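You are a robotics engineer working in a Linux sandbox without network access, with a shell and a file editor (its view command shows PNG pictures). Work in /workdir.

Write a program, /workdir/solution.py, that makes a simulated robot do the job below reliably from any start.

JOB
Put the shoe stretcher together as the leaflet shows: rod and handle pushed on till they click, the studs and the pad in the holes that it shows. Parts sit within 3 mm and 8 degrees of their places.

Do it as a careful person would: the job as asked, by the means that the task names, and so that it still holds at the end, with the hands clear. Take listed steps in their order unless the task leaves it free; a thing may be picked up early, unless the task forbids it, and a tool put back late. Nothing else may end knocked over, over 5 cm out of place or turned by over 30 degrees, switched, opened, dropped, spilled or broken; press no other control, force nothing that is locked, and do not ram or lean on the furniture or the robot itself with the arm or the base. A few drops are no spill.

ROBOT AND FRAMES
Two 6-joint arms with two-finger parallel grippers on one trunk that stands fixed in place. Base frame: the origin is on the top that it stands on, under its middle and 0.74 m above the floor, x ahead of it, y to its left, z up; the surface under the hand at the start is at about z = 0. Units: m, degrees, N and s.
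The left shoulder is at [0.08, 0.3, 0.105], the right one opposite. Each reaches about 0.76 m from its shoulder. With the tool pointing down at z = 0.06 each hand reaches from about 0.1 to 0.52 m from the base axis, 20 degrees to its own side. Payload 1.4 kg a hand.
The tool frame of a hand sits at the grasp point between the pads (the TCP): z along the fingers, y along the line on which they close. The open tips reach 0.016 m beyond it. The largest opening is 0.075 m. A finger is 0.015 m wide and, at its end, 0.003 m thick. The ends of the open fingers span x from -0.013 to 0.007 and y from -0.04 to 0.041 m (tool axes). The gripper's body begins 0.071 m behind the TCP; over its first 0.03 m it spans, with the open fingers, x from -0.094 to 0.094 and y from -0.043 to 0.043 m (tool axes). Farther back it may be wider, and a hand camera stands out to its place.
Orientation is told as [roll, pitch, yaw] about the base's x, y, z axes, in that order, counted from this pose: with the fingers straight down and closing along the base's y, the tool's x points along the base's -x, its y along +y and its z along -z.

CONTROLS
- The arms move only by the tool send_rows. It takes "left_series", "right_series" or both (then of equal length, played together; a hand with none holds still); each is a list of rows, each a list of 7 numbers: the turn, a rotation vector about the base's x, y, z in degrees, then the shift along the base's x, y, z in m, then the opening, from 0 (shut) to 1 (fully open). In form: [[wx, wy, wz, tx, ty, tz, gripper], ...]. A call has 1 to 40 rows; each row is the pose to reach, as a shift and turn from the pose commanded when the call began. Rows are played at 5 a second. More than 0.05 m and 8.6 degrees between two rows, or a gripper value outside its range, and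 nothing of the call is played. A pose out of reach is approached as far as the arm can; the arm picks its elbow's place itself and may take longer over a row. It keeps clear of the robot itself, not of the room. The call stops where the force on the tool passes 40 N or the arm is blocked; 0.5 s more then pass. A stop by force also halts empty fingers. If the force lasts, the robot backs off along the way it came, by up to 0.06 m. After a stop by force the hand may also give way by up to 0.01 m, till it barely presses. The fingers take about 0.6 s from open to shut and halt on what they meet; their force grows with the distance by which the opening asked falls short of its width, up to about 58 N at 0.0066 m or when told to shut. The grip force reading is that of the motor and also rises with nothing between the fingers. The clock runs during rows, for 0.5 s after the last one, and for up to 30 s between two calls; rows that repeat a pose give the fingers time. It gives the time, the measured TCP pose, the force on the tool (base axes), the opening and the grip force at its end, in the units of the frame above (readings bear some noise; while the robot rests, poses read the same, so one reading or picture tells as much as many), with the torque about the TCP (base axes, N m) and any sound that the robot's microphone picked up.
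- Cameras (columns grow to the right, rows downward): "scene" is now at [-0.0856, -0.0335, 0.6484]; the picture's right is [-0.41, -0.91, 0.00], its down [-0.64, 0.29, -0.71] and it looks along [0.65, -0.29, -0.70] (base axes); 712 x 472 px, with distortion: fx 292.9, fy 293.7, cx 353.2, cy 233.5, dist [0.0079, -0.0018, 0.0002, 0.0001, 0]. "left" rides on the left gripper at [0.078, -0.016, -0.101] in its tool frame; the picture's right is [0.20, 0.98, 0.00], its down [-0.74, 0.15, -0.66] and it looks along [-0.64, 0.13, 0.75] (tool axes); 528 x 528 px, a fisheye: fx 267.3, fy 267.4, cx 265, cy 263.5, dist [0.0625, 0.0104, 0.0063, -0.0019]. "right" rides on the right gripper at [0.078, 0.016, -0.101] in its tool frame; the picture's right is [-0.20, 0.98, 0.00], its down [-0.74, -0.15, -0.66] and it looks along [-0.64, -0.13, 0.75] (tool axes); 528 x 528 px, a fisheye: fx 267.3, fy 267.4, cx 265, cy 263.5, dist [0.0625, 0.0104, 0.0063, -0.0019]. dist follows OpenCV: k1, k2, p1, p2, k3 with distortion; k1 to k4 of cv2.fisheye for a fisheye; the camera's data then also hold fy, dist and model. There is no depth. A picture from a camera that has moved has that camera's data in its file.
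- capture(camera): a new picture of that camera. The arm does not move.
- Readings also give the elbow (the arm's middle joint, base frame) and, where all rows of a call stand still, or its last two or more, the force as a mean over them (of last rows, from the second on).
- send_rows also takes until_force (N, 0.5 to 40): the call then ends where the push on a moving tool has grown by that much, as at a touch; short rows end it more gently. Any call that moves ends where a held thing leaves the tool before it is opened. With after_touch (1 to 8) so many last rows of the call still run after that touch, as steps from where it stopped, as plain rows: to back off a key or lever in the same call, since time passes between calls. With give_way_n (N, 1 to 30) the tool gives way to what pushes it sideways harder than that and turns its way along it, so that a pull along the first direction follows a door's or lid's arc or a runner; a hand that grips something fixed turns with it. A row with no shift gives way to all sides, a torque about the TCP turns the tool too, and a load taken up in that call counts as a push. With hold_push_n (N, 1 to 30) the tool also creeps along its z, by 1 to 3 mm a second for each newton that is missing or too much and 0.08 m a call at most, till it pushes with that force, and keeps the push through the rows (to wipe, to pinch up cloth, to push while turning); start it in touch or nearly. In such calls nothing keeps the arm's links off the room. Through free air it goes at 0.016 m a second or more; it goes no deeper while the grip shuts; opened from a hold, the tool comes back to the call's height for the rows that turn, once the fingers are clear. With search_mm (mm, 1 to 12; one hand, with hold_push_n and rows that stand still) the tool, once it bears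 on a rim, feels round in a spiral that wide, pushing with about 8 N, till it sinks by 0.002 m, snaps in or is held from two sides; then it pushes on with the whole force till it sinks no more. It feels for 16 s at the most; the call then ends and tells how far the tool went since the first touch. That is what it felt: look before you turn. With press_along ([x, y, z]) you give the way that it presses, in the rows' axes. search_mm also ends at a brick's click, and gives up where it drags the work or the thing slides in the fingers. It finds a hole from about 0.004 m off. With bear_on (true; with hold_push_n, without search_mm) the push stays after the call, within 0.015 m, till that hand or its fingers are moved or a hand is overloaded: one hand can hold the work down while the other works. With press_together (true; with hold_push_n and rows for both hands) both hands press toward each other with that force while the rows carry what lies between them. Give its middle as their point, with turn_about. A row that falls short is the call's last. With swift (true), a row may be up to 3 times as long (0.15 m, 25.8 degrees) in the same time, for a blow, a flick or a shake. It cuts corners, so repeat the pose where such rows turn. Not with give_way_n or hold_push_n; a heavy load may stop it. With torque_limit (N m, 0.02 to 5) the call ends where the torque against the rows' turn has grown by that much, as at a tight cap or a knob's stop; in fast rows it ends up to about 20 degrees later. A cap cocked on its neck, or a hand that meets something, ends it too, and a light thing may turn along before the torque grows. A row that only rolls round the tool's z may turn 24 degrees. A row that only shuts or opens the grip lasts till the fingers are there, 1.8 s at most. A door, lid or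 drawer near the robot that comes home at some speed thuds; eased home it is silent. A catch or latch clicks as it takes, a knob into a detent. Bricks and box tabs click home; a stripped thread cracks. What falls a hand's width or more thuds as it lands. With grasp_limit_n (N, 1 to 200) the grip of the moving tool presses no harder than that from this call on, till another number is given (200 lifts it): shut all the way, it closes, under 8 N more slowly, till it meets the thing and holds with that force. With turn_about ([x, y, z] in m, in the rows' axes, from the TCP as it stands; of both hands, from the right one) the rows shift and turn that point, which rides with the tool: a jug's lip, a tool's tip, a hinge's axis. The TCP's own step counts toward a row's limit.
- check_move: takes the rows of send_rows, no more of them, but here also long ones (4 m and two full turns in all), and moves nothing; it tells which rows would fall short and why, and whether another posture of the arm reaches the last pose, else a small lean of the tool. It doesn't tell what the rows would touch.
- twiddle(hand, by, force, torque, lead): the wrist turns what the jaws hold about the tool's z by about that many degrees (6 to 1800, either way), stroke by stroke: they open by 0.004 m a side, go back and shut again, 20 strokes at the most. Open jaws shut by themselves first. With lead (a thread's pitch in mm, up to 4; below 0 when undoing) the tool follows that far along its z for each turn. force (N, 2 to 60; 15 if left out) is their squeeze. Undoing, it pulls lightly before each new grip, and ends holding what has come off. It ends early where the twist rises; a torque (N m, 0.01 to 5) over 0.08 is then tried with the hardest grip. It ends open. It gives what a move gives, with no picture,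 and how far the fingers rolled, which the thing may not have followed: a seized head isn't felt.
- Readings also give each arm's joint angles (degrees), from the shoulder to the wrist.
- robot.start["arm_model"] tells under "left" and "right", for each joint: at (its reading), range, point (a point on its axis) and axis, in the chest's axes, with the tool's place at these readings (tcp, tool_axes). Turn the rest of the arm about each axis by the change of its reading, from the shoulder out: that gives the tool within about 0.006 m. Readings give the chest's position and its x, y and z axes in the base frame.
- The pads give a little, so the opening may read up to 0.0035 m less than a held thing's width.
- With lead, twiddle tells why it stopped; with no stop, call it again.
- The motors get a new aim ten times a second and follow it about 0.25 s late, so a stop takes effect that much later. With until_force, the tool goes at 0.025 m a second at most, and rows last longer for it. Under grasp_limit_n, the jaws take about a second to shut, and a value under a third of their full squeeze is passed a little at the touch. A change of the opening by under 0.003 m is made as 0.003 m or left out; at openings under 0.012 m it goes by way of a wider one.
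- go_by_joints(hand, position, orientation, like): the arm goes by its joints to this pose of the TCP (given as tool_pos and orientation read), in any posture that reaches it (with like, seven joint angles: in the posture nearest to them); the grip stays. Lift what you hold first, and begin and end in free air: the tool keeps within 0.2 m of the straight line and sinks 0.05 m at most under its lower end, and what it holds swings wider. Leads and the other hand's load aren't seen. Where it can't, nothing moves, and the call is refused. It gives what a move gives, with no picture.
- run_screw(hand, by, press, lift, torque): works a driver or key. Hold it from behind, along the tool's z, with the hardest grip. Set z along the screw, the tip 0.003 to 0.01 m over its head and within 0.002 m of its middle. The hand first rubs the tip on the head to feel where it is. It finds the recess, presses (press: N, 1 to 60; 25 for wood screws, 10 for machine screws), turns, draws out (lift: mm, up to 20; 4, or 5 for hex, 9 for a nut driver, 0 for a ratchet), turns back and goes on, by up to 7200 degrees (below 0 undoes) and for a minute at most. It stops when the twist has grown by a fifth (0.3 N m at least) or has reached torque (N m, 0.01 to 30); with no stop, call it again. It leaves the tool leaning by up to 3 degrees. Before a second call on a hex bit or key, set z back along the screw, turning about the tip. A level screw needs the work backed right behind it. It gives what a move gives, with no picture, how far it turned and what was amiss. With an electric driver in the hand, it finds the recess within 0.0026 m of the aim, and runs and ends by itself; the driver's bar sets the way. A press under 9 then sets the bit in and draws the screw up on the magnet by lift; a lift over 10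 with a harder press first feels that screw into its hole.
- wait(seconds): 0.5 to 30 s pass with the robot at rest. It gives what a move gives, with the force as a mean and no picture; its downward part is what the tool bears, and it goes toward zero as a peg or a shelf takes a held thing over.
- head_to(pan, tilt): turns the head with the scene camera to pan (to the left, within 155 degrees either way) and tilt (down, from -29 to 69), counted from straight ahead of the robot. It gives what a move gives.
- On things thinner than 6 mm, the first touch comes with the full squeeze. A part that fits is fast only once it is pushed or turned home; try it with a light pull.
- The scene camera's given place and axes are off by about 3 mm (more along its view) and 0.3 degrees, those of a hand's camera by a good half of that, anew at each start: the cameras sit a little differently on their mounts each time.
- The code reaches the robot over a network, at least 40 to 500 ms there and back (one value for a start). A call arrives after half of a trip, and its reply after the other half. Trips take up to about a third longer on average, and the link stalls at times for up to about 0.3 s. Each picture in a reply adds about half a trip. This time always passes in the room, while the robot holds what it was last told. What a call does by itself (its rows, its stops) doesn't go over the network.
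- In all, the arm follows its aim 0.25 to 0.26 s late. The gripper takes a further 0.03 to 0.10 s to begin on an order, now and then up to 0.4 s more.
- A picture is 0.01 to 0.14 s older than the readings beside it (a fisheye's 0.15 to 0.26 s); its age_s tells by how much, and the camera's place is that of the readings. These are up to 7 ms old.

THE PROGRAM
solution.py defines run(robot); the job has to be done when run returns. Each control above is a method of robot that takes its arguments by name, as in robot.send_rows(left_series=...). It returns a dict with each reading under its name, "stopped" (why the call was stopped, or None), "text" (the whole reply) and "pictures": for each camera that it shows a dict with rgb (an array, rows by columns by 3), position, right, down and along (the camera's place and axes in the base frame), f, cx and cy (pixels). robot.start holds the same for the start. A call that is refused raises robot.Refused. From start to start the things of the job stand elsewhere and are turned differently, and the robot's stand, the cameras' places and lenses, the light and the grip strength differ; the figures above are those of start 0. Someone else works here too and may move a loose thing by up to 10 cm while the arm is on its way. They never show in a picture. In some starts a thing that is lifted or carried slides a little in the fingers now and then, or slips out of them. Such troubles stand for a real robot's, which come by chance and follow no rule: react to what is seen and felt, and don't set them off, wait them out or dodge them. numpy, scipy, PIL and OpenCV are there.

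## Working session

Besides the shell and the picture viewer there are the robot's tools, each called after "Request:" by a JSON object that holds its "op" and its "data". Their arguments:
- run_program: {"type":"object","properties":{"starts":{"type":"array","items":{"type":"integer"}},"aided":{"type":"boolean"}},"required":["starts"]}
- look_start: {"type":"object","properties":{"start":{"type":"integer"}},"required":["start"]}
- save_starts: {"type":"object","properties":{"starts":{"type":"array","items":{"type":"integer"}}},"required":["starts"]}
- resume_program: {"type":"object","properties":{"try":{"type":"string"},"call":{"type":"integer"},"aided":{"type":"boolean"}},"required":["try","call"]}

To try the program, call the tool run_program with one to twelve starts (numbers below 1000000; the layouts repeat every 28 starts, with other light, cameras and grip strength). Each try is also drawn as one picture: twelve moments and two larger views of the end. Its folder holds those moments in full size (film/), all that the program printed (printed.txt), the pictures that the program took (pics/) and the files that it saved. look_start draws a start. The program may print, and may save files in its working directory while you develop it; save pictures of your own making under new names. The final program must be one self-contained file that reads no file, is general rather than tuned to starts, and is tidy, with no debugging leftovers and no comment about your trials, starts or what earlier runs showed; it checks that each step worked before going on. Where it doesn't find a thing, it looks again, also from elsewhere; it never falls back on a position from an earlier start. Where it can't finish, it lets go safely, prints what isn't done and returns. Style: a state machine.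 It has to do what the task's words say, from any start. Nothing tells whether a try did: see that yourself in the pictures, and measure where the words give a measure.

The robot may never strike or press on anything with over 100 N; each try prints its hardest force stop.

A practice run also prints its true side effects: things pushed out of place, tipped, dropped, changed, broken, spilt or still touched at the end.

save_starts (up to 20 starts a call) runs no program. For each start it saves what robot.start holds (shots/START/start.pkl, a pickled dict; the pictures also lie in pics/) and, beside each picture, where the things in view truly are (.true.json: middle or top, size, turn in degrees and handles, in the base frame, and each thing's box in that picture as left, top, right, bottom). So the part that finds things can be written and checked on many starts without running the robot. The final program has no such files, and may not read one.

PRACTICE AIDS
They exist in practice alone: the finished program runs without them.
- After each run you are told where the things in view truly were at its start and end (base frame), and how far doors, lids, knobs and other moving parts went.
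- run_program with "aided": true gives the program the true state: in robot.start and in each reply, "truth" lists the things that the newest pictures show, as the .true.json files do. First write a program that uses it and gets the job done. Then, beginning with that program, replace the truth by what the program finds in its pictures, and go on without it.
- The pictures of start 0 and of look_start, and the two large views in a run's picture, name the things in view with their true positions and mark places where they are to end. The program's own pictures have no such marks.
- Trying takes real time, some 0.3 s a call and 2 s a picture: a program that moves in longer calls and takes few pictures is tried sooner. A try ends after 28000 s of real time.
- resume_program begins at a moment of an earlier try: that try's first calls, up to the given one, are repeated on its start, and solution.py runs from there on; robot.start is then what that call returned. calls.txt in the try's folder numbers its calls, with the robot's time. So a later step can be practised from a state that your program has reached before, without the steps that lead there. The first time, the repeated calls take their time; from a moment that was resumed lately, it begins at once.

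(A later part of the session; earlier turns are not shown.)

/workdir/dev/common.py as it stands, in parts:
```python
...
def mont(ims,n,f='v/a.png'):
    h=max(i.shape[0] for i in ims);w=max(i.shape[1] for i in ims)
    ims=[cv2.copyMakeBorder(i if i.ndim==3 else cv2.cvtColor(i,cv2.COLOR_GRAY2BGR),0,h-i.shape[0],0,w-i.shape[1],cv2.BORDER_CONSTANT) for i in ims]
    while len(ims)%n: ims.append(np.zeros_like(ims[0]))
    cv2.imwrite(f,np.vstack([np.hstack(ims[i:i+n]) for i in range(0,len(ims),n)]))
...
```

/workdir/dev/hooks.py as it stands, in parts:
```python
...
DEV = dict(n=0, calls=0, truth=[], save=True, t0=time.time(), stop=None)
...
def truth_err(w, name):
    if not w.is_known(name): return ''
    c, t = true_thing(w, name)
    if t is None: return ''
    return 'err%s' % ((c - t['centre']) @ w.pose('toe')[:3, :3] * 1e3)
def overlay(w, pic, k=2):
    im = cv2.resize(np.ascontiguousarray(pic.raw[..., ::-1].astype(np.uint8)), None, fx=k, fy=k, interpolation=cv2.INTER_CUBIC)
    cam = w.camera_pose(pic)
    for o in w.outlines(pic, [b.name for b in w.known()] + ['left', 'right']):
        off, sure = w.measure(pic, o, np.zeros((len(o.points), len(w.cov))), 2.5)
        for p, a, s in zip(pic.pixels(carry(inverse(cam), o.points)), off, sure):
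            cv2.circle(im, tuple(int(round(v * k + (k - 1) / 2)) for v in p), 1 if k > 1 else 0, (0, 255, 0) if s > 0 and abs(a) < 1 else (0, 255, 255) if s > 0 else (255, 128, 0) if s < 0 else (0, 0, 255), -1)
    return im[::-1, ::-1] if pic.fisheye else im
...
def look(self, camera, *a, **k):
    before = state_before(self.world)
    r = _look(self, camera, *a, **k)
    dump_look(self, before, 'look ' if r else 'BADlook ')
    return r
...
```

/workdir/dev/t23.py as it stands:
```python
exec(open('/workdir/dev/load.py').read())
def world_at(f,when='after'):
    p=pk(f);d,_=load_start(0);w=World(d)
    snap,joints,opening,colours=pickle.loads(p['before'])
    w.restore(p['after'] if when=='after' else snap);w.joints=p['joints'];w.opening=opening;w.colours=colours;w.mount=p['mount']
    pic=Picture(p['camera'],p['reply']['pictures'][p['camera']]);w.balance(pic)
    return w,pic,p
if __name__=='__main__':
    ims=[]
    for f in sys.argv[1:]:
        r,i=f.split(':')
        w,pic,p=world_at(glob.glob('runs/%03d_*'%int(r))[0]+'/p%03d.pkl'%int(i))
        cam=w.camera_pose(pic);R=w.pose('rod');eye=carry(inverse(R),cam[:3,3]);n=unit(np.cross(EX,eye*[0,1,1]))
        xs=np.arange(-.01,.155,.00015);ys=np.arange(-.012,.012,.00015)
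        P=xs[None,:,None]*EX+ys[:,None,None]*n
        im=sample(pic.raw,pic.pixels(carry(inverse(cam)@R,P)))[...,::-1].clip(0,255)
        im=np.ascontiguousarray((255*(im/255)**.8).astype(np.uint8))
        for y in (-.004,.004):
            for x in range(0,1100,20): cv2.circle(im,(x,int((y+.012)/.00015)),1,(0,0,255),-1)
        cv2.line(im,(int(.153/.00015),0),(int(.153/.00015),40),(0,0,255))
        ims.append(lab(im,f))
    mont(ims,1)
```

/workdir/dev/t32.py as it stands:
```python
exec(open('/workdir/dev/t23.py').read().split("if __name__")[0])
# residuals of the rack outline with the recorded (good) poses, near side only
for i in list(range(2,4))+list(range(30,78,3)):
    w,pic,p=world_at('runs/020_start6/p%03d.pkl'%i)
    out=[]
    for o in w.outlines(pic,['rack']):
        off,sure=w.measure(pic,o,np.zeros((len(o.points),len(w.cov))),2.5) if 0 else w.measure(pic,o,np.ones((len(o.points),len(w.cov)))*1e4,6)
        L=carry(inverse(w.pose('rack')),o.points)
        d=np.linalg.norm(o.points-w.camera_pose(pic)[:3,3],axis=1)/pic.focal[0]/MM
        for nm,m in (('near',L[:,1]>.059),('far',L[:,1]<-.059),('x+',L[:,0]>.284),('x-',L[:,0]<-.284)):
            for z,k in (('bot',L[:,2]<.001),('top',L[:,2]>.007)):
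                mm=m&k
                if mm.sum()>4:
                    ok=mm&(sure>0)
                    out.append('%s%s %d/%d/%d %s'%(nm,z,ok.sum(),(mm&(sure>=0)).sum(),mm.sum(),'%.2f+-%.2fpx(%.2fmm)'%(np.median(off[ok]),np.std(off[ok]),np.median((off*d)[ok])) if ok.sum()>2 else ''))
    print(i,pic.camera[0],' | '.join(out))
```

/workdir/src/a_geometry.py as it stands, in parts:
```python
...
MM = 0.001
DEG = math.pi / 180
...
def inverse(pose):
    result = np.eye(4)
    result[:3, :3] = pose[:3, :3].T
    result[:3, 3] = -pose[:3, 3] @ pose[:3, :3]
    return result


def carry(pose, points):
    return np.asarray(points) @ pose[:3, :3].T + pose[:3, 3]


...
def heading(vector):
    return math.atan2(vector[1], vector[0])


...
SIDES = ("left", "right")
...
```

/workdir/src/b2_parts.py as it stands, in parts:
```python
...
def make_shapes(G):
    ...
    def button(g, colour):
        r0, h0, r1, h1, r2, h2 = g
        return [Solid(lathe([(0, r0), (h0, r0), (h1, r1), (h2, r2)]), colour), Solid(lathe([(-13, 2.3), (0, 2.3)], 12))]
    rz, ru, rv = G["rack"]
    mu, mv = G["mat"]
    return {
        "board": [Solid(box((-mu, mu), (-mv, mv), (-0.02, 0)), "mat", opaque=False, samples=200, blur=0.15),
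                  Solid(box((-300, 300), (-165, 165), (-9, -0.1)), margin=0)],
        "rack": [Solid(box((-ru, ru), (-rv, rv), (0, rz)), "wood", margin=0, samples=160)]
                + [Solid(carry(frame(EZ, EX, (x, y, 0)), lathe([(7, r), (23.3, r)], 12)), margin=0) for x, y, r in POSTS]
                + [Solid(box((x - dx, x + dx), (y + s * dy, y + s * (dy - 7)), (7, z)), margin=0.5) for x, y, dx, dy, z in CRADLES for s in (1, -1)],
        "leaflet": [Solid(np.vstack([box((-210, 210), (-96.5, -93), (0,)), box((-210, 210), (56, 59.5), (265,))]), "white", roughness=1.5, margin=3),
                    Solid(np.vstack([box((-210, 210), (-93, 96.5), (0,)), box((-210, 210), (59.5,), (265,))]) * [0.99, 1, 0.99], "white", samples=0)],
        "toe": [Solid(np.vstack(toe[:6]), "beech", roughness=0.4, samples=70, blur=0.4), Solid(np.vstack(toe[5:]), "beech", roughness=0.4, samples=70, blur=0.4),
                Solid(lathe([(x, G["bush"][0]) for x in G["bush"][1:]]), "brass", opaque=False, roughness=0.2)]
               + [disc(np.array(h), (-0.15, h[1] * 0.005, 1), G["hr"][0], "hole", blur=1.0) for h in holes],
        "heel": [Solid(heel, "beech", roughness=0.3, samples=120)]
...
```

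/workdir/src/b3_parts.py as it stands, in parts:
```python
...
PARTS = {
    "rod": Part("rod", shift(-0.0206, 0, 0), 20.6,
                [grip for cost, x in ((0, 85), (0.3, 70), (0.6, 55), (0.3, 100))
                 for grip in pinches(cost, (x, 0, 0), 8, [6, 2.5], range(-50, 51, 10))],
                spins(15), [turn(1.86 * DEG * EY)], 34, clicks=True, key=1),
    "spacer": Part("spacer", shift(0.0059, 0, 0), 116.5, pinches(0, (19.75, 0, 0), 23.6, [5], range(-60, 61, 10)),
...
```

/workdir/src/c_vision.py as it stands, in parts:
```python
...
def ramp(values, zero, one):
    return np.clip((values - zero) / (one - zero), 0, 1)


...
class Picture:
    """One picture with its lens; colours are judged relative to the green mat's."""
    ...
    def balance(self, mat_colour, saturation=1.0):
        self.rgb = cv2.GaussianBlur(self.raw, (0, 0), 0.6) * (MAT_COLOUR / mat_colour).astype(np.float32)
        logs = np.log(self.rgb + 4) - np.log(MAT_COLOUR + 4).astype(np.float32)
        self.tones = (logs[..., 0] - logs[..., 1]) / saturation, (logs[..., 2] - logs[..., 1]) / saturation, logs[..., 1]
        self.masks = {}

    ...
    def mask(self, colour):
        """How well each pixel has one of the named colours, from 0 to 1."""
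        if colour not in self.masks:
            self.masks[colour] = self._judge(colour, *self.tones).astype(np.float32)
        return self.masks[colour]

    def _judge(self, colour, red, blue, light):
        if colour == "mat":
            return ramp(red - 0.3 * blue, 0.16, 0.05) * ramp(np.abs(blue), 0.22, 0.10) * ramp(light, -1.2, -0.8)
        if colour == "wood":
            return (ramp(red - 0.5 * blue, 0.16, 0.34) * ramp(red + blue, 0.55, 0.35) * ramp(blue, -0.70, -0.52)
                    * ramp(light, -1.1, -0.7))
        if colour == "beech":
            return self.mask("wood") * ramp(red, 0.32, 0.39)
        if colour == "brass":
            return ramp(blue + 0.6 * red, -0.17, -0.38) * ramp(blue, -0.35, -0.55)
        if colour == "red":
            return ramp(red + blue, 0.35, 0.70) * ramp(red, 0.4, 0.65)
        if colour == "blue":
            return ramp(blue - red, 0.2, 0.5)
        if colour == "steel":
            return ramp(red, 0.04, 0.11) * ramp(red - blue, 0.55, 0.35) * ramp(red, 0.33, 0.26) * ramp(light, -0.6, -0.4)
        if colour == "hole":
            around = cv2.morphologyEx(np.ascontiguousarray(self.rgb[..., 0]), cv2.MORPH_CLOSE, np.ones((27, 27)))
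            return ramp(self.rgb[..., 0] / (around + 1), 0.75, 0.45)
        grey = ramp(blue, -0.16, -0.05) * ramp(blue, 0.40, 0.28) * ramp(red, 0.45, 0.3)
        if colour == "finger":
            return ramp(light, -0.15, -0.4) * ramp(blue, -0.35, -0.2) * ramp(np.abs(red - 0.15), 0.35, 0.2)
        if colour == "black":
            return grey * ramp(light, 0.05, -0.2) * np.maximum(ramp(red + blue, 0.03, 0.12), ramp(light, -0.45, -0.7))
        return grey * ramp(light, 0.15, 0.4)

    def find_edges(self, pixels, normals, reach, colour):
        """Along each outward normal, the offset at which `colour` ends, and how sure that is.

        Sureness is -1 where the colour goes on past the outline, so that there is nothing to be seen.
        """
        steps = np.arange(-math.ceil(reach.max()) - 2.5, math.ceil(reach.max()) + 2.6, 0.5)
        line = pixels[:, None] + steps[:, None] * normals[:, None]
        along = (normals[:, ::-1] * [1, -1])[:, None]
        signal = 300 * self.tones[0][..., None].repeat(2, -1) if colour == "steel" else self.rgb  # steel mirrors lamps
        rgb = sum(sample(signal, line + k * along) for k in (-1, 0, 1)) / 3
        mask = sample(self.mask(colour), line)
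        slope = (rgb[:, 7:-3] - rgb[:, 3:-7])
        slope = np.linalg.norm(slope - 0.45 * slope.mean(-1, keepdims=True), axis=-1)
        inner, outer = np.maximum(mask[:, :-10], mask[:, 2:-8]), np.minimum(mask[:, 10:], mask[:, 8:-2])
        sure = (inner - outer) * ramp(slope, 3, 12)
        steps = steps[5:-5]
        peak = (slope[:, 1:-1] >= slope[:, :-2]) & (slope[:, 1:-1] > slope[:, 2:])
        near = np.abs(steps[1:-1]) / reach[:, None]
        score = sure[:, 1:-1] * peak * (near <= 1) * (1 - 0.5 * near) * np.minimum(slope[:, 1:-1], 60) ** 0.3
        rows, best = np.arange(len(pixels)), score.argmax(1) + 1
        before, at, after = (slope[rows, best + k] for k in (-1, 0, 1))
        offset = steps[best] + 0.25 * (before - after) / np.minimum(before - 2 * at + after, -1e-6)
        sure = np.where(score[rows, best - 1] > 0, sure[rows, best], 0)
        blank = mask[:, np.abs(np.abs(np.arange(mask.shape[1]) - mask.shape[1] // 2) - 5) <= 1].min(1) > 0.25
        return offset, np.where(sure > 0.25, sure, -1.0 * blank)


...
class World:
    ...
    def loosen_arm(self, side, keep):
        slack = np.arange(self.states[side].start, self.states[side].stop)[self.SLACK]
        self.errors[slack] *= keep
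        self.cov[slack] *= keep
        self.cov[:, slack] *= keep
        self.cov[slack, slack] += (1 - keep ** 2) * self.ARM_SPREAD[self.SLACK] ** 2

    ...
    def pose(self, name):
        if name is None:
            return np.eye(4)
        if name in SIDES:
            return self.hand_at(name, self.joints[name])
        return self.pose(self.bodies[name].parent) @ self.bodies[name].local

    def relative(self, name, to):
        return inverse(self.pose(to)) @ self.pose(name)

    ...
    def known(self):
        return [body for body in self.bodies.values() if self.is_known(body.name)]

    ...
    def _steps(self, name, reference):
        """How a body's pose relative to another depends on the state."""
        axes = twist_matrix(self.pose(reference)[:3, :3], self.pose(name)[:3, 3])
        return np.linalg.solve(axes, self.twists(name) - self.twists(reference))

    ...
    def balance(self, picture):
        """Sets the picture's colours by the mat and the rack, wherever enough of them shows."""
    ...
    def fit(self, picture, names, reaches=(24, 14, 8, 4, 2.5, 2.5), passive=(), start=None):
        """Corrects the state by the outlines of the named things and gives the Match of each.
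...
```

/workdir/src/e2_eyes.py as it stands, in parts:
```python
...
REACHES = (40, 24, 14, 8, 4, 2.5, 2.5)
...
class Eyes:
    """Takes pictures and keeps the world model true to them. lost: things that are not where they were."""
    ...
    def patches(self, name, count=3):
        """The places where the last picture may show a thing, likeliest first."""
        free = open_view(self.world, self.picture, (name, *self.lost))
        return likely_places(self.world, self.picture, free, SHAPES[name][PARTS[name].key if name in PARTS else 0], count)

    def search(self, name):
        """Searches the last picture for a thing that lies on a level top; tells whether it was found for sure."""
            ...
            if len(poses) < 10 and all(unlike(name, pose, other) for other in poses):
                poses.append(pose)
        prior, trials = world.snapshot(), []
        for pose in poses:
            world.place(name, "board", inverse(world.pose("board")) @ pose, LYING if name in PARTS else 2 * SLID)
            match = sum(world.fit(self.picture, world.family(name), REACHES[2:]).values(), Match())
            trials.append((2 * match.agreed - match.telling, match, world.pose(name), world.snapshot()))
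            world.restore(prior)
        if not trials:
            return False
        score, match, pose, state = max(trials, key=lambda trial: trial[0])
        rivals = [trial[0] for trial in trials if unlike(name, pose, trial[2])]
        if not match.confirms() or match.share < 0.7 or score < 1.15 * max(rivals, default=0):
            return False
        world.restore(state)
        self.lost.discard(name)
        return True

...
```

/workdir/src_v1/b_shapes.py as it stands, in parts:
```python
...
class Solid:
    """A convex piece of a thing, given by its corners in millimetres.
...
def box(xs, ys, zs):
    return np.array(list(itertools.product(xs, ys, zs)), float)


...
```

View /workdir/v/a.png

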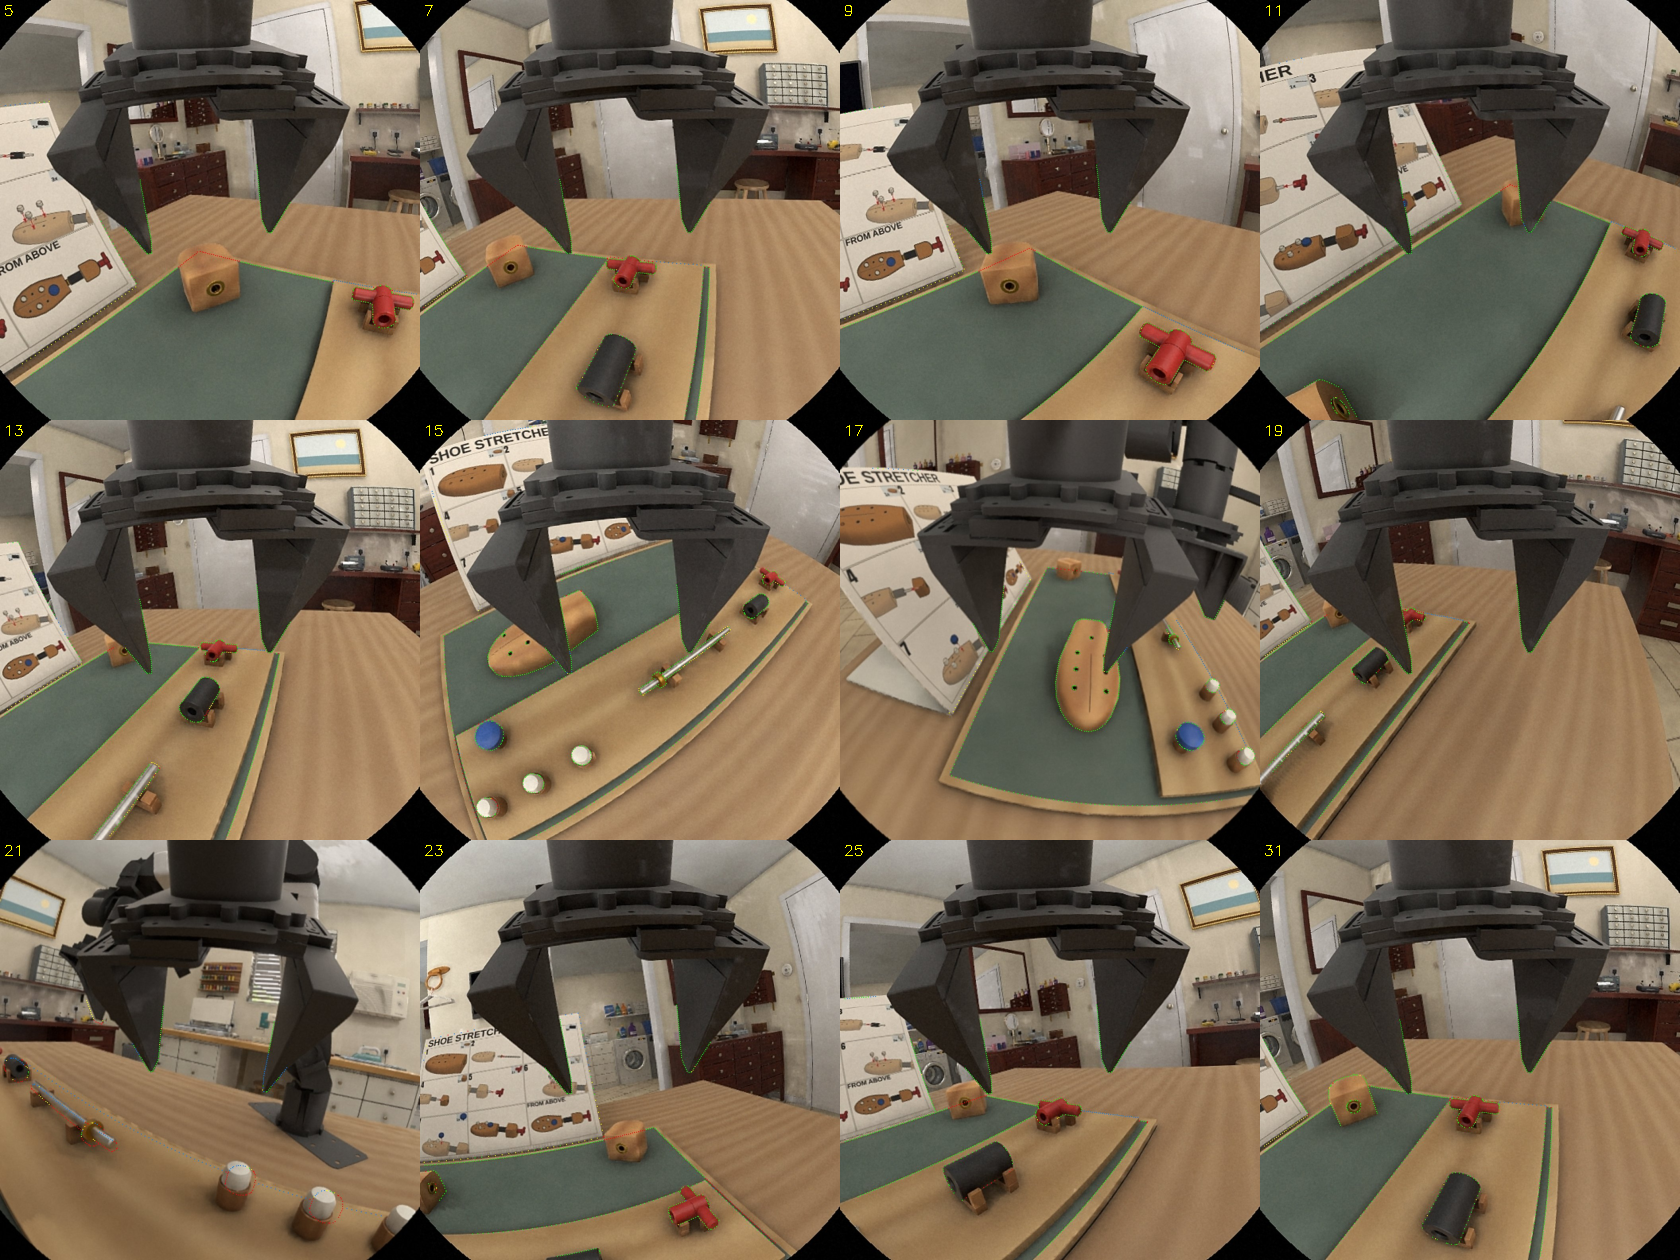

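```bash
cd /workdir; cat > dev/t33.py <<'E'
exec(open('/workdir/dev/t23.py').read().split("if __name__")[0])
class R: pass
def eyes_at(f):
    w,pic,p=world_at(f,'before')
    r=R();r.world=w;r.dice=np.random.default_rng(0);r.lean={s:np.zeros(6) for s in SIDES}
    e=Eyes(r);e.picture=pic;e.lost={'heel'};return e,w,pic,p
src=open('src/e2_eyes.py').read()
src=src.replace("        if not trials:\n","        TR.append(trials)\n        if not trials:\n")
TR=[];exec(src)
for f in sys.argv[1:]:
    r,i=f.split(':')
    e,w,pic,p=eyes_at(glob.glob('runs/%03d_*'%int(r))[0]+'/p%03d.pkl'%int(i))
    t=time.time();ok=e.search('heel');B=inverse(w.pose('board'))
    print(f,ok,'%.1fs'%(time.time()-t),[('%.2f'%s,carry(B,pl)[:2]/MM) for s,pl in e.patches('heel')] if not ok else '')
    for s,m,P,_ in sorted(TR[-1],key=lambda t:-t[0])[:5]:
        P=B@P;print('    %.0f %d/%d/%d'%(s,m.agreed,m.telling,m.shown),carry(P,[.027,0,0])/MM,'x',P[:3,0],'z',P[:3,2])
E
python3 dev/t33.py 20:6 20:8 20:10 20:24 20:26
```

```text
20:6 False 1.2s [('0.56', array([243., 105.])), ('0.24', array([228., -69.]))]
    124 127/130/130 [224.59  93.31  24.95] x [0.59 0.81 0.04] z [-0.03 -0.03  1.  ]
    119 123/127/129 [225.86  94.16  20.63] x [ 0.59  0.8  -0.05] z [-0.02 -0.04 -1.  ]
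    69 93/117/131 [223.18  91.62  27.89] x [0.6  0.8  0.08] z [ 0.8  -0.59 -0.06]
    54 85/116/122 [224.41  92.57  21.66] x [-0.77  0.64 -0.01] z [ 0.01 -0.01 -1.  ]
    51 81/111/116 [226.05  94.03  23.54] x [-0.78  0.62 -0.01] z [-0.    0.01  1.  ]
20:8 False 1.5s [('0.50', array([246., 126.])), ('0.25', array([231., -81.])), ('0.21', array([408., 297.]))]
    -83 15/113/113 [249.77 -65.51  28.86] x [ 0.18  0.98 -0.02] z [-0.01 -0.02 -1.  ]
    -84 18/120/120 [247.75 -73.05  33.36] x [-0.2  -0.98 -0.  ] z [ 0.98 -0.2   0.01]
    -87 15/117/117 [251.39 -67.69  33.68] x [0.01 0.02 1.  ] z [ 0.19  0.98 -0.02]
    -87 10/107/107 [252.55 -65.84  31.39] x [ 0.24  0.97 -0.  ] z [0.01 0.   1.  ]
    -90 5/100/102 [254.35 -71.29  32.01] x [-1.    0.01  0.01] z [ 0.01 -0.01  1.  ]
20:10 False 1.2s [('0.55', array([234., 114.])), ('0.17', array([231., -78.]))]
    109 114/119/119 [225.88  94.16  20.5 ] x [ 0.58  0.81 -0.06] z [-0.03 -0.05 -1.  ]
    108 114/120/120 [225.46  92.59  24.57] x [0.6  0.8  0.02] z [-0.02 -0.01  1.  ]
    60 79/98/117 [224.98  92.77  24.13] x [-0.58 -0.82  0.  ] z [-0.01  0.01  1.  ]
    58 82/106/108 [225.26  93.26  24.29] x [ 0.83 -0.55  0.  ] z [-0.  0.  1.]
    45 72/99/116 [223.35  90.15  23.85] x [-0.56 -0.82  0.09] z [-0.05 -0.07 -1.  ]
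20:24 False 1.1s [('0.50', array([228., 120.])), ('0.17', array([234., -84.]))]
    85 85/85/85 [226.03  93.25  24.38] x [0.6  0.8  0.02] z [-0.01 -0.02  1.  ]
    81 81/81/81 [226.25  94.2   20.92] x [ 0.61  0.79 -0.03] z [-0.01 -0.03 -1.  ]
    45 63/81/81 [225.77  93.7   24.15] x [ 0.82 -0.57 -0.  ] z [ 0. -0.  1.]
    37 54/71/71 [225.47  91.99  21.98] x [ 0.83 -0.55  0.  ] z [ 0. -0. -1.]
    35 60/85/85 [223.42  91.11  26.75] x [0.52 0.85 0.04] z [-0.85  0.52 -0.04]
20:26 False 1.4s [('0.42', array([246., 117.])), ('0.39', array([198.,  30.])), ('0.30', array([225., -93.]))]
    43 48/53/53 [226.87  94.74  21.96] x [ 0.6   0.8  -0.04] z [0.   0.04 1.  ]
    40 52/64/64 [227.84  97.14  20.37] x [ 0.59  0.8  -0.06] z [-0.02 -0.06 -1.  ]
    38 48/58/58 [225.25  90.    22.72] x [ 0.61  0.79 -0.06] z [ 0.79 -0.61  0.03]
    13 37/61/61 [224.96  95.23  22.99] x [-0.53 -0.85  0.01] z [-0.03  0.02  1.  ]
    13 27/41/41 [226.4   94.68  23.1 ] x [ 0.82 -0.57 -0.  ] z [ 0. -0.  1.]
```

```bash
cd /workdir; python3 - <<'E'
p='src/b2_parts.py';s=open(p).read()
s=s.replace('''[Solid(box((-ru, ru), (-rv, rv), (0, rz)), "wood", margin=0, samples=160)]''','''[Solid(box((-ru, ru), (-rv, rv), (rz - 0.02, rz)), "lit wood", opaque=False, samples=160, blur=0.15),
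                 Solid(box((-ru, ru), (-rv, rv), (0, rz - 0.1)), margin=0)]''')
open(p,'w').write(s)
p='src/c_vision.py';s=open(p).read()
s=s.replace('''        if colour == "beech":
''','''        if colour == "lit wood":
            brightest = cv2.dilate(self.rgb[..., 0] * self.mask("wood"), np.ones((9, 9)))
            return self.mask("wood") * ramp(self.rgb[..., 0] / (brightest + 1), 0.62, 0.82)
        if colour == "beech":
''')
s=s.replace('''        return offset, np.where(sure > 0.25, sure, -1.0 * blank)
''','''        found = np.where(sure > 0.25, offset, np.nan)
        beside = np.lib.stride_tricks.sliding_window_view(np.pad(found, 3, constant_values=np.nan), 7)
        support = (np.abs(beside - found[:, None]) < 1 + 0.15 * reach[:, None]).sum(1)
        return offset, np.where(support >= 3, sure * support / 7, -1.0 * blank)
''')
open(p,'w').write(s)
E
python3 dev/t32.py
```

```text
2 r neartop 84/84/84 -0.01+-0.06px(-0.01mm)
3 l neartop 52/52/52 -0.06+-0.17px(-0.05mm) | fartop 0/0/31 
30 r neartop 43/44/45 -0.01+-0.05px(-0.00mm) | fartop 34/34/34 -0.00+-0.13px(-0.00mm) | x+top 0/8/21 
33 l neartop 60/60/60 -0.13+-0.16px(-0.09mm) | fartop 0/1/31  | x+top 6/6/6 4.06+-1.95px(10.00mm) | x-top 38/38/38 -0.13+-0.19px(-0.07mm)
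36 l neartop 68/68/68 -0.15+-0.21px(-0.06mm) | fartop 2/3/17  | x-top 17/17/17 0.11+-0.11px(0.03mm)
39 r neartop 52/52/52 -0.00+-0.11px(-0.00mm) | fartop 51/51/51 -0.01+-0.06px(-0.00mm)
42 r neartop 60/60/60 -0.03+-0.11px(-0.02mm) | fartop 53/53/53 -0.05+-0.05px(-0.03mm)
45 r neartop 107/107/107 -0.70+-0.67px(-0.38mm) | fartop 4/4/43 1.91+-0.06px(1.95mm)
48 r neartop 106/106/106 -0.42+-0.69px(-0.22mm) | fartop 0/0/42 
51 r neartop 107/107/107 -0.24+-0.70px(-0.13mm) | fartop 0/0/44 
54 r neartop 47/47/47 -0.00+-0.13px(-0.00mm) | fartop 50/50/51 0.03+-0.08px(0.02mm) | x+top 1/1/8 
57 r neartop 53/53/53 0.09+-0.10px(0.05mm) | fartop 50/50/50 0.10+-0.08px(0.06mm) | x+top 0/0/6 
60 r neartop 49/49/49 -2.01+-0.45px(-1.12mm) | fartop 0/4/32 
63 r neartop 50/50/50 -2.16+-0.40px(-1.18mm) | fartop 0/2/31 
66 r neartop 49/49/49 -0.77+-0.40px(-0.44mm) | fartop 0/1/32 
69 r neartop 49/49/49 -0.43+-0.44px(-0.24mm) | fartop 0/0/31 
72 r neartop 54/54/56 2.34+-0.52px(1.19mm) | x+top 0/0/15 
75 r neartop 31/31/32 1.45+-0.52px(0.73mm)
```

```bash
cd /workdir; cat > dev/t34.py <<'E'
exec(open('/workdir/dev/t23.py').read().split("if __name__")[0])
exec(open('dev/hooks.py').read().split('def overlay')[0])
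class R: pass
run=glob.glob('runs/%03d_*'%int(sys.argv[1]))[0];a,b=int(sys.argv[2]),int(sys.argv[3])
w,pic,p=world_at(run+'/p%03d.pkl'%a,'before')
r=R();r.world=w;r.dice=np.random.default_rng(0);r.lean={'left':np.ones(6),'right':np.zeros(6)}
e=Eyes(r)
for i in range(a,b+1):
    p=pk(run+'/p%03d.pkl'%i)
    if i>a:
        for s in SIDES:
            w.loosen_arm(s,math.exp(-np.abs(p['joints'][s]-w.joints[s]).max()/(25*DEG)-.01))
        w.joints=p['joints']
    pic=Picture(p['camera'],p['reply']['pictures'][p['camera']]);w.balance(pic)
    r.capture=lambda c:pic
    e.look(p['camera']);DEV['truth']=p['reply'].get('truth',[]);n=p['name']
    rel=inverse(w.pose('toe')@PARTS[n].seat)@w.pose(n);k=w.relative('rack','board')
    S=w._steps(n,'toe');sd=np.sqrt(np.diag(S@w.cov@S.T))[3:]/MM
    print(i,' '.join('%s %.2f/%d'%(n,v.share,v.telling) for n,v in e.matches.items() if v.telling>9),truth_err(w,n),truth_err(w,'toe'),'off',rel[:3,3]/MM,'sd',sd,'rack',k[:2,3]/MM,'%.2f'%(heading(k[:3,0])/DEG))
cv2.imwrite('v/a.png',overlay(w,pic))
E
python3 dev/t34.py 20 77 84; python3 dev/t34.py 20 58 68
```

```text
77 board 0.91/88 rack 0.95/94 leaflet 1.00/51 heel 0.84/117 rod 0.83/69 err[-2.3 -2.1  0.1] err[-2.2 -2.2  0. ] off [89.1 -3.4  9.6] sd [1.  0.3 0.5] rack [ -0.1 -88.9] 0.56
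78 board 0.83/100 rack 0.91/104 leaflet 1.00/47 heel 0.82/107 rod 0.78/78 spacer 1.00/26 err[-2.  -2.4  0.4] err[-1.4 -2.   0. ] off [85.6 -0.4  1.1] sd [0.5 0.3 0.4] rack [ -0.2 -89.6] 0.49
79 board 0.89/94 rack 0.91/104 leaflet 1.00/48 heel 0.83/108 rod 0.72/76 spacer 1.00/37 err[-1.9 -2.4  0.7] err[-1.5 -1.9  0. ] off [83.7 -1.   1.3] sd [0.5 0.3 0.4] rack [ -0.2 -90. ] 0.47
80 board 0.93/95 rack 0.93/102 leaflet 1.00/47 heel 0.81/108 rod 0.75/76 spacer 1.00/40 err[-2.3 -2.3  0.9] err[-1.5 -1.8  0. ] off [83.3 -1.1  1.5] sd [0.5 0.3 0.3] rack [ -0.2 -90.2] 0.45
81 board 0.91/93 rack 0.90/104 leaflet 1.00/48 heel 0.82/108 rod 0.75/75 spacer 1.00/39 err[-2.5 -2.1  1. ] err[-0.8 -2.4  0. ] off [83.1 -0.8  1.6] sd [0.5 0.3 0.3] rack [ -0.2 -90.3] 0.43
82 board 0.85/112 rack 0.90/104 leaflet 1.00/46 heel 0.81/107 rod 0.77/75 spacer 1.00/43 err[-2.4 -2.3  1.1] err[-1.4 -3.1  0. ] off [82.5 -0.4  1.9] sd [0.5 0.3 0.3] rack [ -0.2 -90.4] 0.42
83 board 0.92/102 rack 0.90/104 leaflet 1.00/50 heel 0.82/107 rod 0.76/74 spacer 1.00/44 err[-2.8 -2.1  1.3] err[-1.5 -3.   0. ] off [82.2 -0.1  2. ] sd [0.5 0.3 0.3] rack [ -0.2 -90.4] 0.40
84 board 1.00/113 rack 0.90/103 leaflet 1.00/54 heel 0.81/107 rod 0.70/113 spacer 1.00/35 err[-2.8 -2.   1.4] err[-1.  -2.3  0. ] off [73.8  1.3  2.1] sd [0.5 0.2 0.3] rack [ -0.2 -90.4] 0.36
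58 board 1.00/114 rack 1.00/50 leaflet 1.00/53 rod 1.00/61 spacer 0.98/59 err[ 0.8 -3.1 -0.2] err[-0.9 -2.6  0. ] off [133.1  -0.1  19.6] sd [0.5 0.5 0.4] rack [  0.7 -88.7] 0.25
59 board 1.00/111 rack 0.96/51 leaflet 1.00/50 rod 0.95/78 spacer 1.00/34 err[ 0.5 -2.6 -0.6] err[-0.9 -2.2  0. ] off [125.8  -1.2  -2.6] sd [0.6 0.5 0.4] rack [  0.7 -88.7] 0.27
60 board 0.99/113 rack 0.95/103 leaflet 1.00/52 rod 0.96/82 spacer 0.97/35 err[ 0.1 -2.9 -0.1] err[-0.9 -2.   0. ] off [119.8  -0.1  -2.1] sd [0.5 0.5 0.4] rack [  0.7 -88.8] 0.28
61 board 1.00/114 rack 0.98/50 leaflet 1.00/54 rod 0.95/80 spacer 1.00/43 err[ 0.4 -2.8 -0.9] err[-0.9 -1.8  0. ] off [120.7   1.9   1. ] sd [0.5 0.5 0.4] rack [  0.7 -88.8] 0.28
62 board 1.00/113 rack 0.98/50 leaflet 1.00/53 rod 0.92/79 spacer 1.00/42 err[ 0.7 -2.8 -0.9] err[-0.9 -1.7  0. ] off [120.3  -0.3   1.1] sd [0.5 0.5 0.4] rack [  0.7 -88.8] 0.28
63 board 0.98/113 rack 0.94/52 leaflet 1.00/52 rod 0.99/79 spacer 0.97/38 err[ 0.4 -2.3  0.1] err[-0.8 -1.7  0. ] off [121.4  -1.1  -0.1] sd [0.5 0.5 0.4] rack [  0.7 -88.8] 0.28
64 board 0.99/114 rack 0.94/52 leaflet 1.00/52 rod 0.97/80 spacer 0.97/38 err[ 0.2 -1.8 -0.8] err[-0.8 -1.6  0. ] off [120.5   0.1   0.2] sd [0.5 0.5 0.4] rack [  0.7 -88.8] 0.28
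65 board 1.00/104 rack 0.94/53 leaflet 1.00/54 rod 0.91/79 spacer 0.97/36 err[-0.6 -2.5 -0.4] err[-0.1 -2.3  0. ] off [110.5  -0.   -0.4] sd [0.6 0.5 0.4] rack [  0.7 -88.8] 0.28
66 board 1.00/104 rack 0.96/51 leaflet 1.00/61 toe 0.17/29 rod 0.94/93 spacer 0.97/37 err[-0.2 -2.7 -0.7] err[-0.5 -2.2  0. ] off [74.5 -0.7 -0.7] sd [0.4 0.4 0.4] rack [  0.7 -88.8] 0.28
67 board 1.00/104 rack 1.00/50 leaflet 0.97/68 toe 0.98/52 rod 0.83/95 spacer 0.97/35 err[ 0.8 -2.6 -0.6] err[-0.4 -2.3  0. ] off [35.7  0.2 -0.6] sd [0.3 0.2 0.4] rack [  0.7 -88.8] 0.29
68 board 1.00/103 rack 1.00/49 leaflet 1.00/65 toe 1.00/118 rod 1.00/25 spacer 1.00/20 err[ 0.1 -2.9 -0.2] err[-0.5 -2.2  0. ] off [ 1.2 -0.3 -0.3] sd [0.3 0.2 0.4] rack [  0.7 -88.8] 0.30
```

```bash
cd /workdir; sed -e 's/-.01))/-.01)*.0)/' dev/t34.py > /tmp/t.py; python3 /tmp/t.py 20 77 84;  sed -e 's/-.01))/-.01)*.0)/' -e 's/^class R: pass/class R: pass\nWorld.ARM_SPREAD[World.SLACK]*=4/' dev/t34.py > /tmp/t.py; python3 /tmp/t.py 20 77 84
```

```text
77 board 0.91/88 rack 0.95/94 leaflet 1.00/51 heel 0.84/117 rod 0.83/69 err[-2.3 -2.1  0.1] err[-2.2 -2.2  0. ] off [89.1 -3.4  9.6] sd [1.  0.3 0.5] rack [ -0.1 -88.9] 0.56
78 board 0.72/111 rack 0.92/103 leaflet 1.00/47 heel 0.82/107 rod 0.76/79 spacer 1.00/26 err[-2.1 -2.4  0.2] err[-1.5 -2.1  0. ] off [85.6 -0.4  0.9] sd [0.5 0.3 0.4] rack [ -0.1 -89.3] 0.58
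79 board 0.82/99 rack 0.92/103 leaflet 1.00/49 heel 0.83/108 rod 0.74/77 spacer 1.00/37 err[-1.8 -2.5  0.3] err[-1.5 -2.   0. ] off [83.8 -1.2  0.9] sd [0.5 0.3 0.3] rack [ -0.2 -89.4] 0.58
80 board 0.87/99 rack 0.91/104 leaflet 1.00/47 heel 0.81/107 rod 0.78/76 spacer 1.00/39 err[-2.1 -2.5  0.4] err[-1.4 -1.9  0. ] off [83.5 -1.2  1.1] sd [0.5 0.3 0.3] rack [ -0.2 -89.5] 0.56
81 board 0.87/98 rack 0.92/103 leaflet 1.00/49 heel 0.82/108 rod 0.75/76 spacer 1.00/41 err[-2.3 -2.2  0.4] err[-0.6 -2.6  0. ] off [83.2 -1.   1. ] sd [0.5 0.3 0.3] rack [ -0.2 -89.5] 0.55
82 board 0.84/111 rack 0.90/106 leaflet 1.00/48 heel 0.81/107 rod 0.79/75 spacer 1.00/42 err[-2.1 -2.3  0.6] err[-1.2 -3.2  0. ] off [82.6 -0.4  1.4] sd [0.5 0.3 0.3] rack [ -0.2 -89.5] 0.52
83 board 0.83/112 rack 0.91/104 leaflet 1.00/50 heel 0.82/107 rod 0.73/75 spacer 1.00/42 err[-2.2 -2.2  0.7] err[-1.2 -3.1  0. ] off [82.4 -0.2  1.5] sd [0.5 0.3 0.3] rack [ -0.2 -89.6] 0.48
84 board 1.00/113 rack 0.90/104 leaflet 1.00/54 heel 0.81/107 rod 0.69/116 spacer 1.00/36 err[-2.1 -2.1  1. ] err[-0.5 -2.4  0. ] off [74.1  1.2  1.6] sd [0.5 0.2 0.3] rack [ -0.2 -89.7] 0.44
77 board 0.91/88 rack 0.95/94 leaflet 1.00/51 heel 0.84/117 rod 0.83/69 err[-2.3 -2.1  0.1] err[-2.2 -2.2  0. ] off [89.1 -3.4  9.6] sd [1.  0.3 0.5] rack [ -0.1 -88.9] 0.56
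78 board 0.84/100 rack 0.91/104 leaflet 1.00/47 heel 0.82/107 rod 0.77/79 spacer 1.00/27 err[-2.8 -2.4  0.5] err[-2. -2.  0.] off [85.5 -0.4  1.2] sd [0.5 0.3 0.4] rack [ -0.1 -89.7] 0.50
79 board 0.90/94 rack 0.92/102 leaflet 1.00/48 heel 0.83/108 rod 0.75/76 spacer 1.00/37 err[-2.4 -2.5  0.8] err[-1.9 -1.9  0. ] off [83.6 -1.1  1.4] sd [0.5 0.3 0.4] rack [ -0.2 -90. ] 0.47
80 board 0.97/93 rack 0.90/105 leaflet 1.00/47 heel 0.81/108 rod 0.75/76 spacer 1.00/38 err[-2.8 -2.5  1. ] err[-1.9 -1.8  0. ] off [83.2 -1.1  1.6] sd [0.5 0.3 0.3] rack [ -0.2 -90.2] 0.43
81 board 0.92/92 rack 0.90/105 leaflet 1.00/48 heel 0.82/108 rod 0.75/75 spacer 1.00/39 err[-3.  -2.2  1. ] err[-1.1 -2.4  0. ] off [83.  -0.9  1.6] sd [0.5 0.3 0.3] rack [ -0.2 -90.3] 0.41
82 board 0.85/112 rack 0.90/104 leaflet 1.00/48 heel 0.81/107 rod 0.79/75 spacer 1.00/43 err[-3.  -2.3  1.2] err[-1.8 -3.1  0. ] off [82.3 -0.3  1.9] sd [0.5 0.3 0.3] rack [ -0.2 -90.4] 0.39
83 board 0.92/102 rack 0.90/104 leaflet 1.00/50 heel 0.82/107 rod 0.76/74 spacer 1.00/44 err[-3.1 -2.2  1.3] err[-1.8 -3.   0. ] off [82.1 -0.1  2. ] sd [0.5 0.3 0.3] rack [ -0.2 -90.4] 0.37
84 board 1.00/113 rack 0.90/103 leaflet 1.00/54 heel 0.81/107 rod 0.69/115 spacer 1.00/36 err[-3.  -2.1  1.4] err[-1.2 -2.3  0. ] off [73.8  1.2  2. ] sd [0.5 0.2 0.3] rack [ -0.2 -90.4] 0.34
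```

```bash
cd /workdir; cat > /tmp/t.py <<'E'
exec(open('/workdir/dev/t23.py').read().split("if __name__")[0])
class R: pass
ims=[]
for i in (1,4):
    w,pic,p=world_at('runs/020_start6/p%03d.pkl'%i,'before')
    m=w.fit(pic,[b.name for b in w.known()],REACHES)
    print({n:'%.2f/%d'%(v.share,v.telling) for n,v in m.items()})
    ims.append(overlay(w,pic,k=4,show=())[450:1400,750:1750])
mont(ims,2)
E
python3 /tmp/t.py
```

```text
{'board': '0.65/172', 'rack': '0.99/133', 'leaflet': '0.98/66', 'toe': '1.00/67', 'rod': '0.86/42', 'spacer': '0.92/12', 'handle': '0.00/0', 'stud1': '1.00/9', 'stud2': '1.00/10', 'stud3': '1.00/10', 'pad': '1.00/16'}
{'board': '0.59/106', 'rack': '0.96/83', 'leaflet': '0.91/64', 'toe': '0.96/67', 'rod': '0.86/42', 'spacer': '0.94/17', 'handle': '0.81/21', 'stud1': '1.00/9', 'stud2': '1.00/10', 'stud3': '1.00/10', 'pad': '1.00/16'}
```

View /workdir/v/a.png

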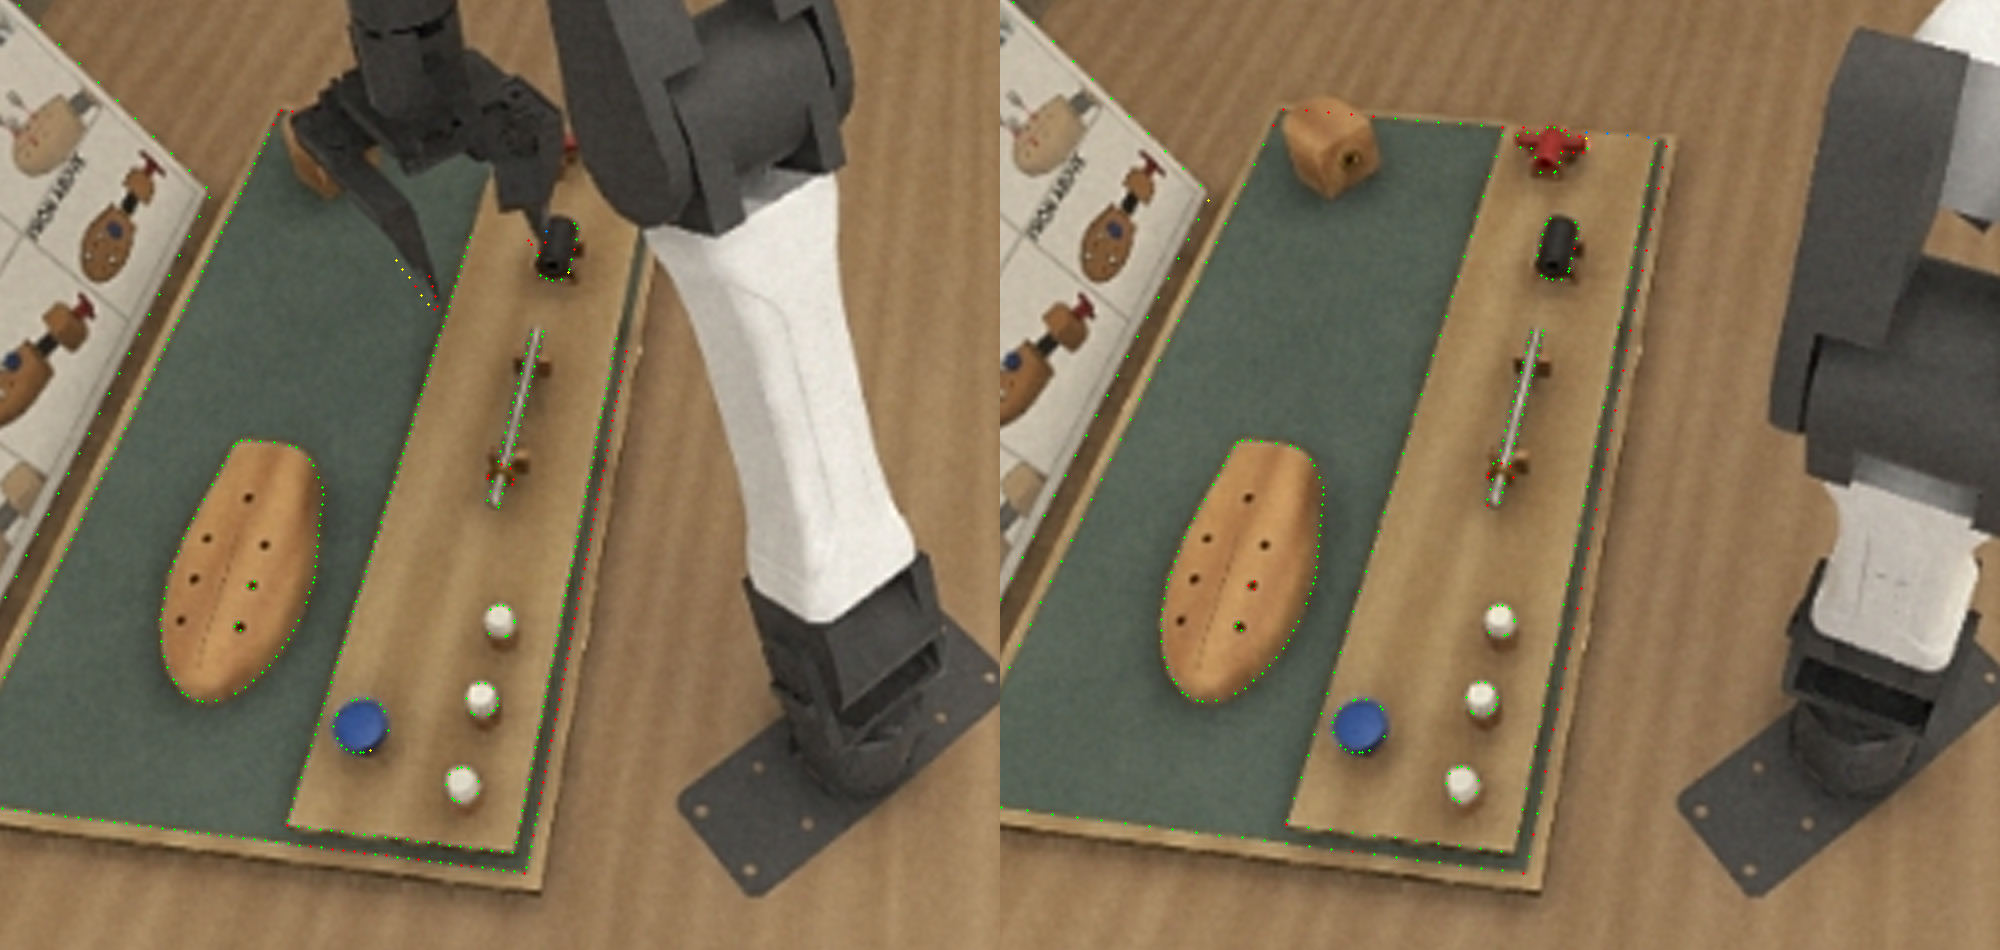

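```bash
cd /workdir; grep -n -E "TROUBLE|!!|GIVE|SEAT|LET_GO|CHECK|RECOVER" runs/020_start6/printed.txt | cut -c1-220 | tail -42 | head -30; tail -75 runs/020_start6/printed.txt | head -42 | cut -c1-210
```

```text
30:  TROUBLE the heel is nowhere to be seen
31:RECOVER rod [call 38, 112 s, clock 120]
68:SEAT rod [call 87, 249 s, clock 243]
76:   [96] send_rows !! heard: snap
80:LET_GO rod [call 98, 294 s, clock 263]
81:CHECK rod [call 100, 302 s, clock 268]
91:   [105] send_rows !! stopped in row 9 (left hand): the held thing left the tool; the commanded pose is now the measured one
108:SEAT spacer [call 131, 435 s, clock 333]
116:LET_GO spacer [call 141, 500 s, clock 362]
117:CHECK spacer [call 143, 508 s, clock 368]
223:  TROUBLE the heel doesn't go on
224:RECOVER heel [call 293, 1610 s, clock 907]
312:  TROUBLE the heel doesn't go on
313:RECOVER heel [call 421, 2683 s, clock 1420]
384:SEAT heel [call 519, 3540 s, clock 1789]
392:LET_GO heel [call 528, 3589 s, clock 1815]
393:   [529] send_rows !! stops so far: 1, the hardest at 44 N | stopped in row 1 (right hand): the force on the tool passed its limit at 44 N (the readings are from after the stop); the commanded pose is now the measure
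394:  TROUBLE a move was stopped in row 1 (right hand): the force on the tool passed its limit at 44 N (the readings are from after the stop); the commanded pose is now the measured one
395:RECOVER heel [call 529, 3593 s, clock 1818]
396:   [530] send_rows !! stops so far: 1, the hardest at 44 N
397:   [531] send_rows !! stops so far: 1, the hardest at 44 N
405:   [532] send_rows !! stops so far: 1, the hardest at 44 N
406:  TROUBLE no free way for the right hand
408:RECOVER heel [call 532, 3606 s, clock 1824]
416:   [533] send_rows !! stops so far: 1, the hardest at 44 N
417:  TROUBLE no free way for the right hand
419:RECOVER heel [call 533, 3619 s, clock 1831]
427:   [534] send_rows !! stops so far: 1, the hardest at 44 N
428:  TROUBLE no free way for the right hand
430:RECOVER heel [call 534, 3632 s, clock 1837]
      right c 0.0 g 0.0 [20.  0.  2.] tilt 10 q [16 30 84 62  8 62] at [-37.3  38.3] yaw -1
      right c 0.0 g 0.0 [20.  0.  2.] tilt 10 q [16 30 84 62  8 62] at [-37.3  38.3] yaw -1
MAKE_ROOM heel [call 531, 3599 s, clock 1822]
TAKE heel [call 531, 3599 s, clock 1822]
   [532] send_rows !! stops so far: 1, the hardest at 44 N
  TROUBLE no free way for the right hand
   closed 0.0 for 52.0
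RECOVER heel [call 532, 3606 s, clock 1824]
CHOOSE heel [call 532, 3606 s, clock 1824]
PLAN heel [call 532, 3606 s, clock 1824]
   plan cost 0.1
      right c 0.0 g 0.0 [20.  0.  2.] tilt 10 q [16 30 84 62  8 62] at [-37.3  38.3] yaw -1
      right c 0.0 g 0.0 [20.  0.  2.] tilt 10 q [16 30 84 62  8 62] at [-37.3  38.3] yaw -1
MAKE_ROOM heel [call 532, 3606 s, clock 1824]
TAKE heel [call 532, 3606 s, clock 1824]
   [533] send_rows !! stops so far: 1, the hardest at 44 N
  TROUBLE no free way for the right hand
   closed 0.0 for 52.0
RECOVER heel [call 533, 3619 s, clock 1831]
CHOOSE heel [call 533, 3619 s, clock 1831]
PLAN heel [call 533, 3619 s, clock 1831]
   plan cost 0.1
      right c 0.0 g 0.0 [20.  0.  2.] tilt 10 q [16 30 84 62  8 62] at [-37.3  38.3] yaw -1
      right c 0.0 g 0.0 [20.  0.  2.] tilt 10 q [16 30 84 62  8 62] at [-37.3  38.3] yaw -1
MAKE_ROOM heel [call 533, 3619 s, clock 1831]
TAKE heel [call 533, 3619 s, clock 1831]
   [534] send_rows !! stops so far: 1, the hardest at 44 N
  TROUBLE no free way for the right hand
   closed 0.0 for 52.0
RECOVER heel [call 534, 3632 s, clock 1837]
CHOOSE heel [call 534, 3632 s, clock 1837]
PLAN heel [call 534, 3632 s, clock 1837]
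   plan cost 0.1
      right c 0.0 g 0.0 [20.  0.  2.] tilt 10 q [16 30 84 62  8 62] at [-37.3  38.3] yaw -1
      right c 0.0 g 0.0 [20.  0.  2.] tilt 10 q [16 30 84 62  8 62] at [-37.3  38.3] yaw -1
MAKE_ROOM heel [call 534, 3632 s, clock 1837]
TAKE heel [call 534, 3632 s, clock 1837]
   [535] send_rows !! stops so far: 1, the hardest at 44 N
  TROUBLE no free way for the right hand
   closed 0.0 for 52.0
RECOVER heel [call 535, 3645 s, clock 1844]
CHOOSE heel [call 535, 3645 s, clock 1844]
```

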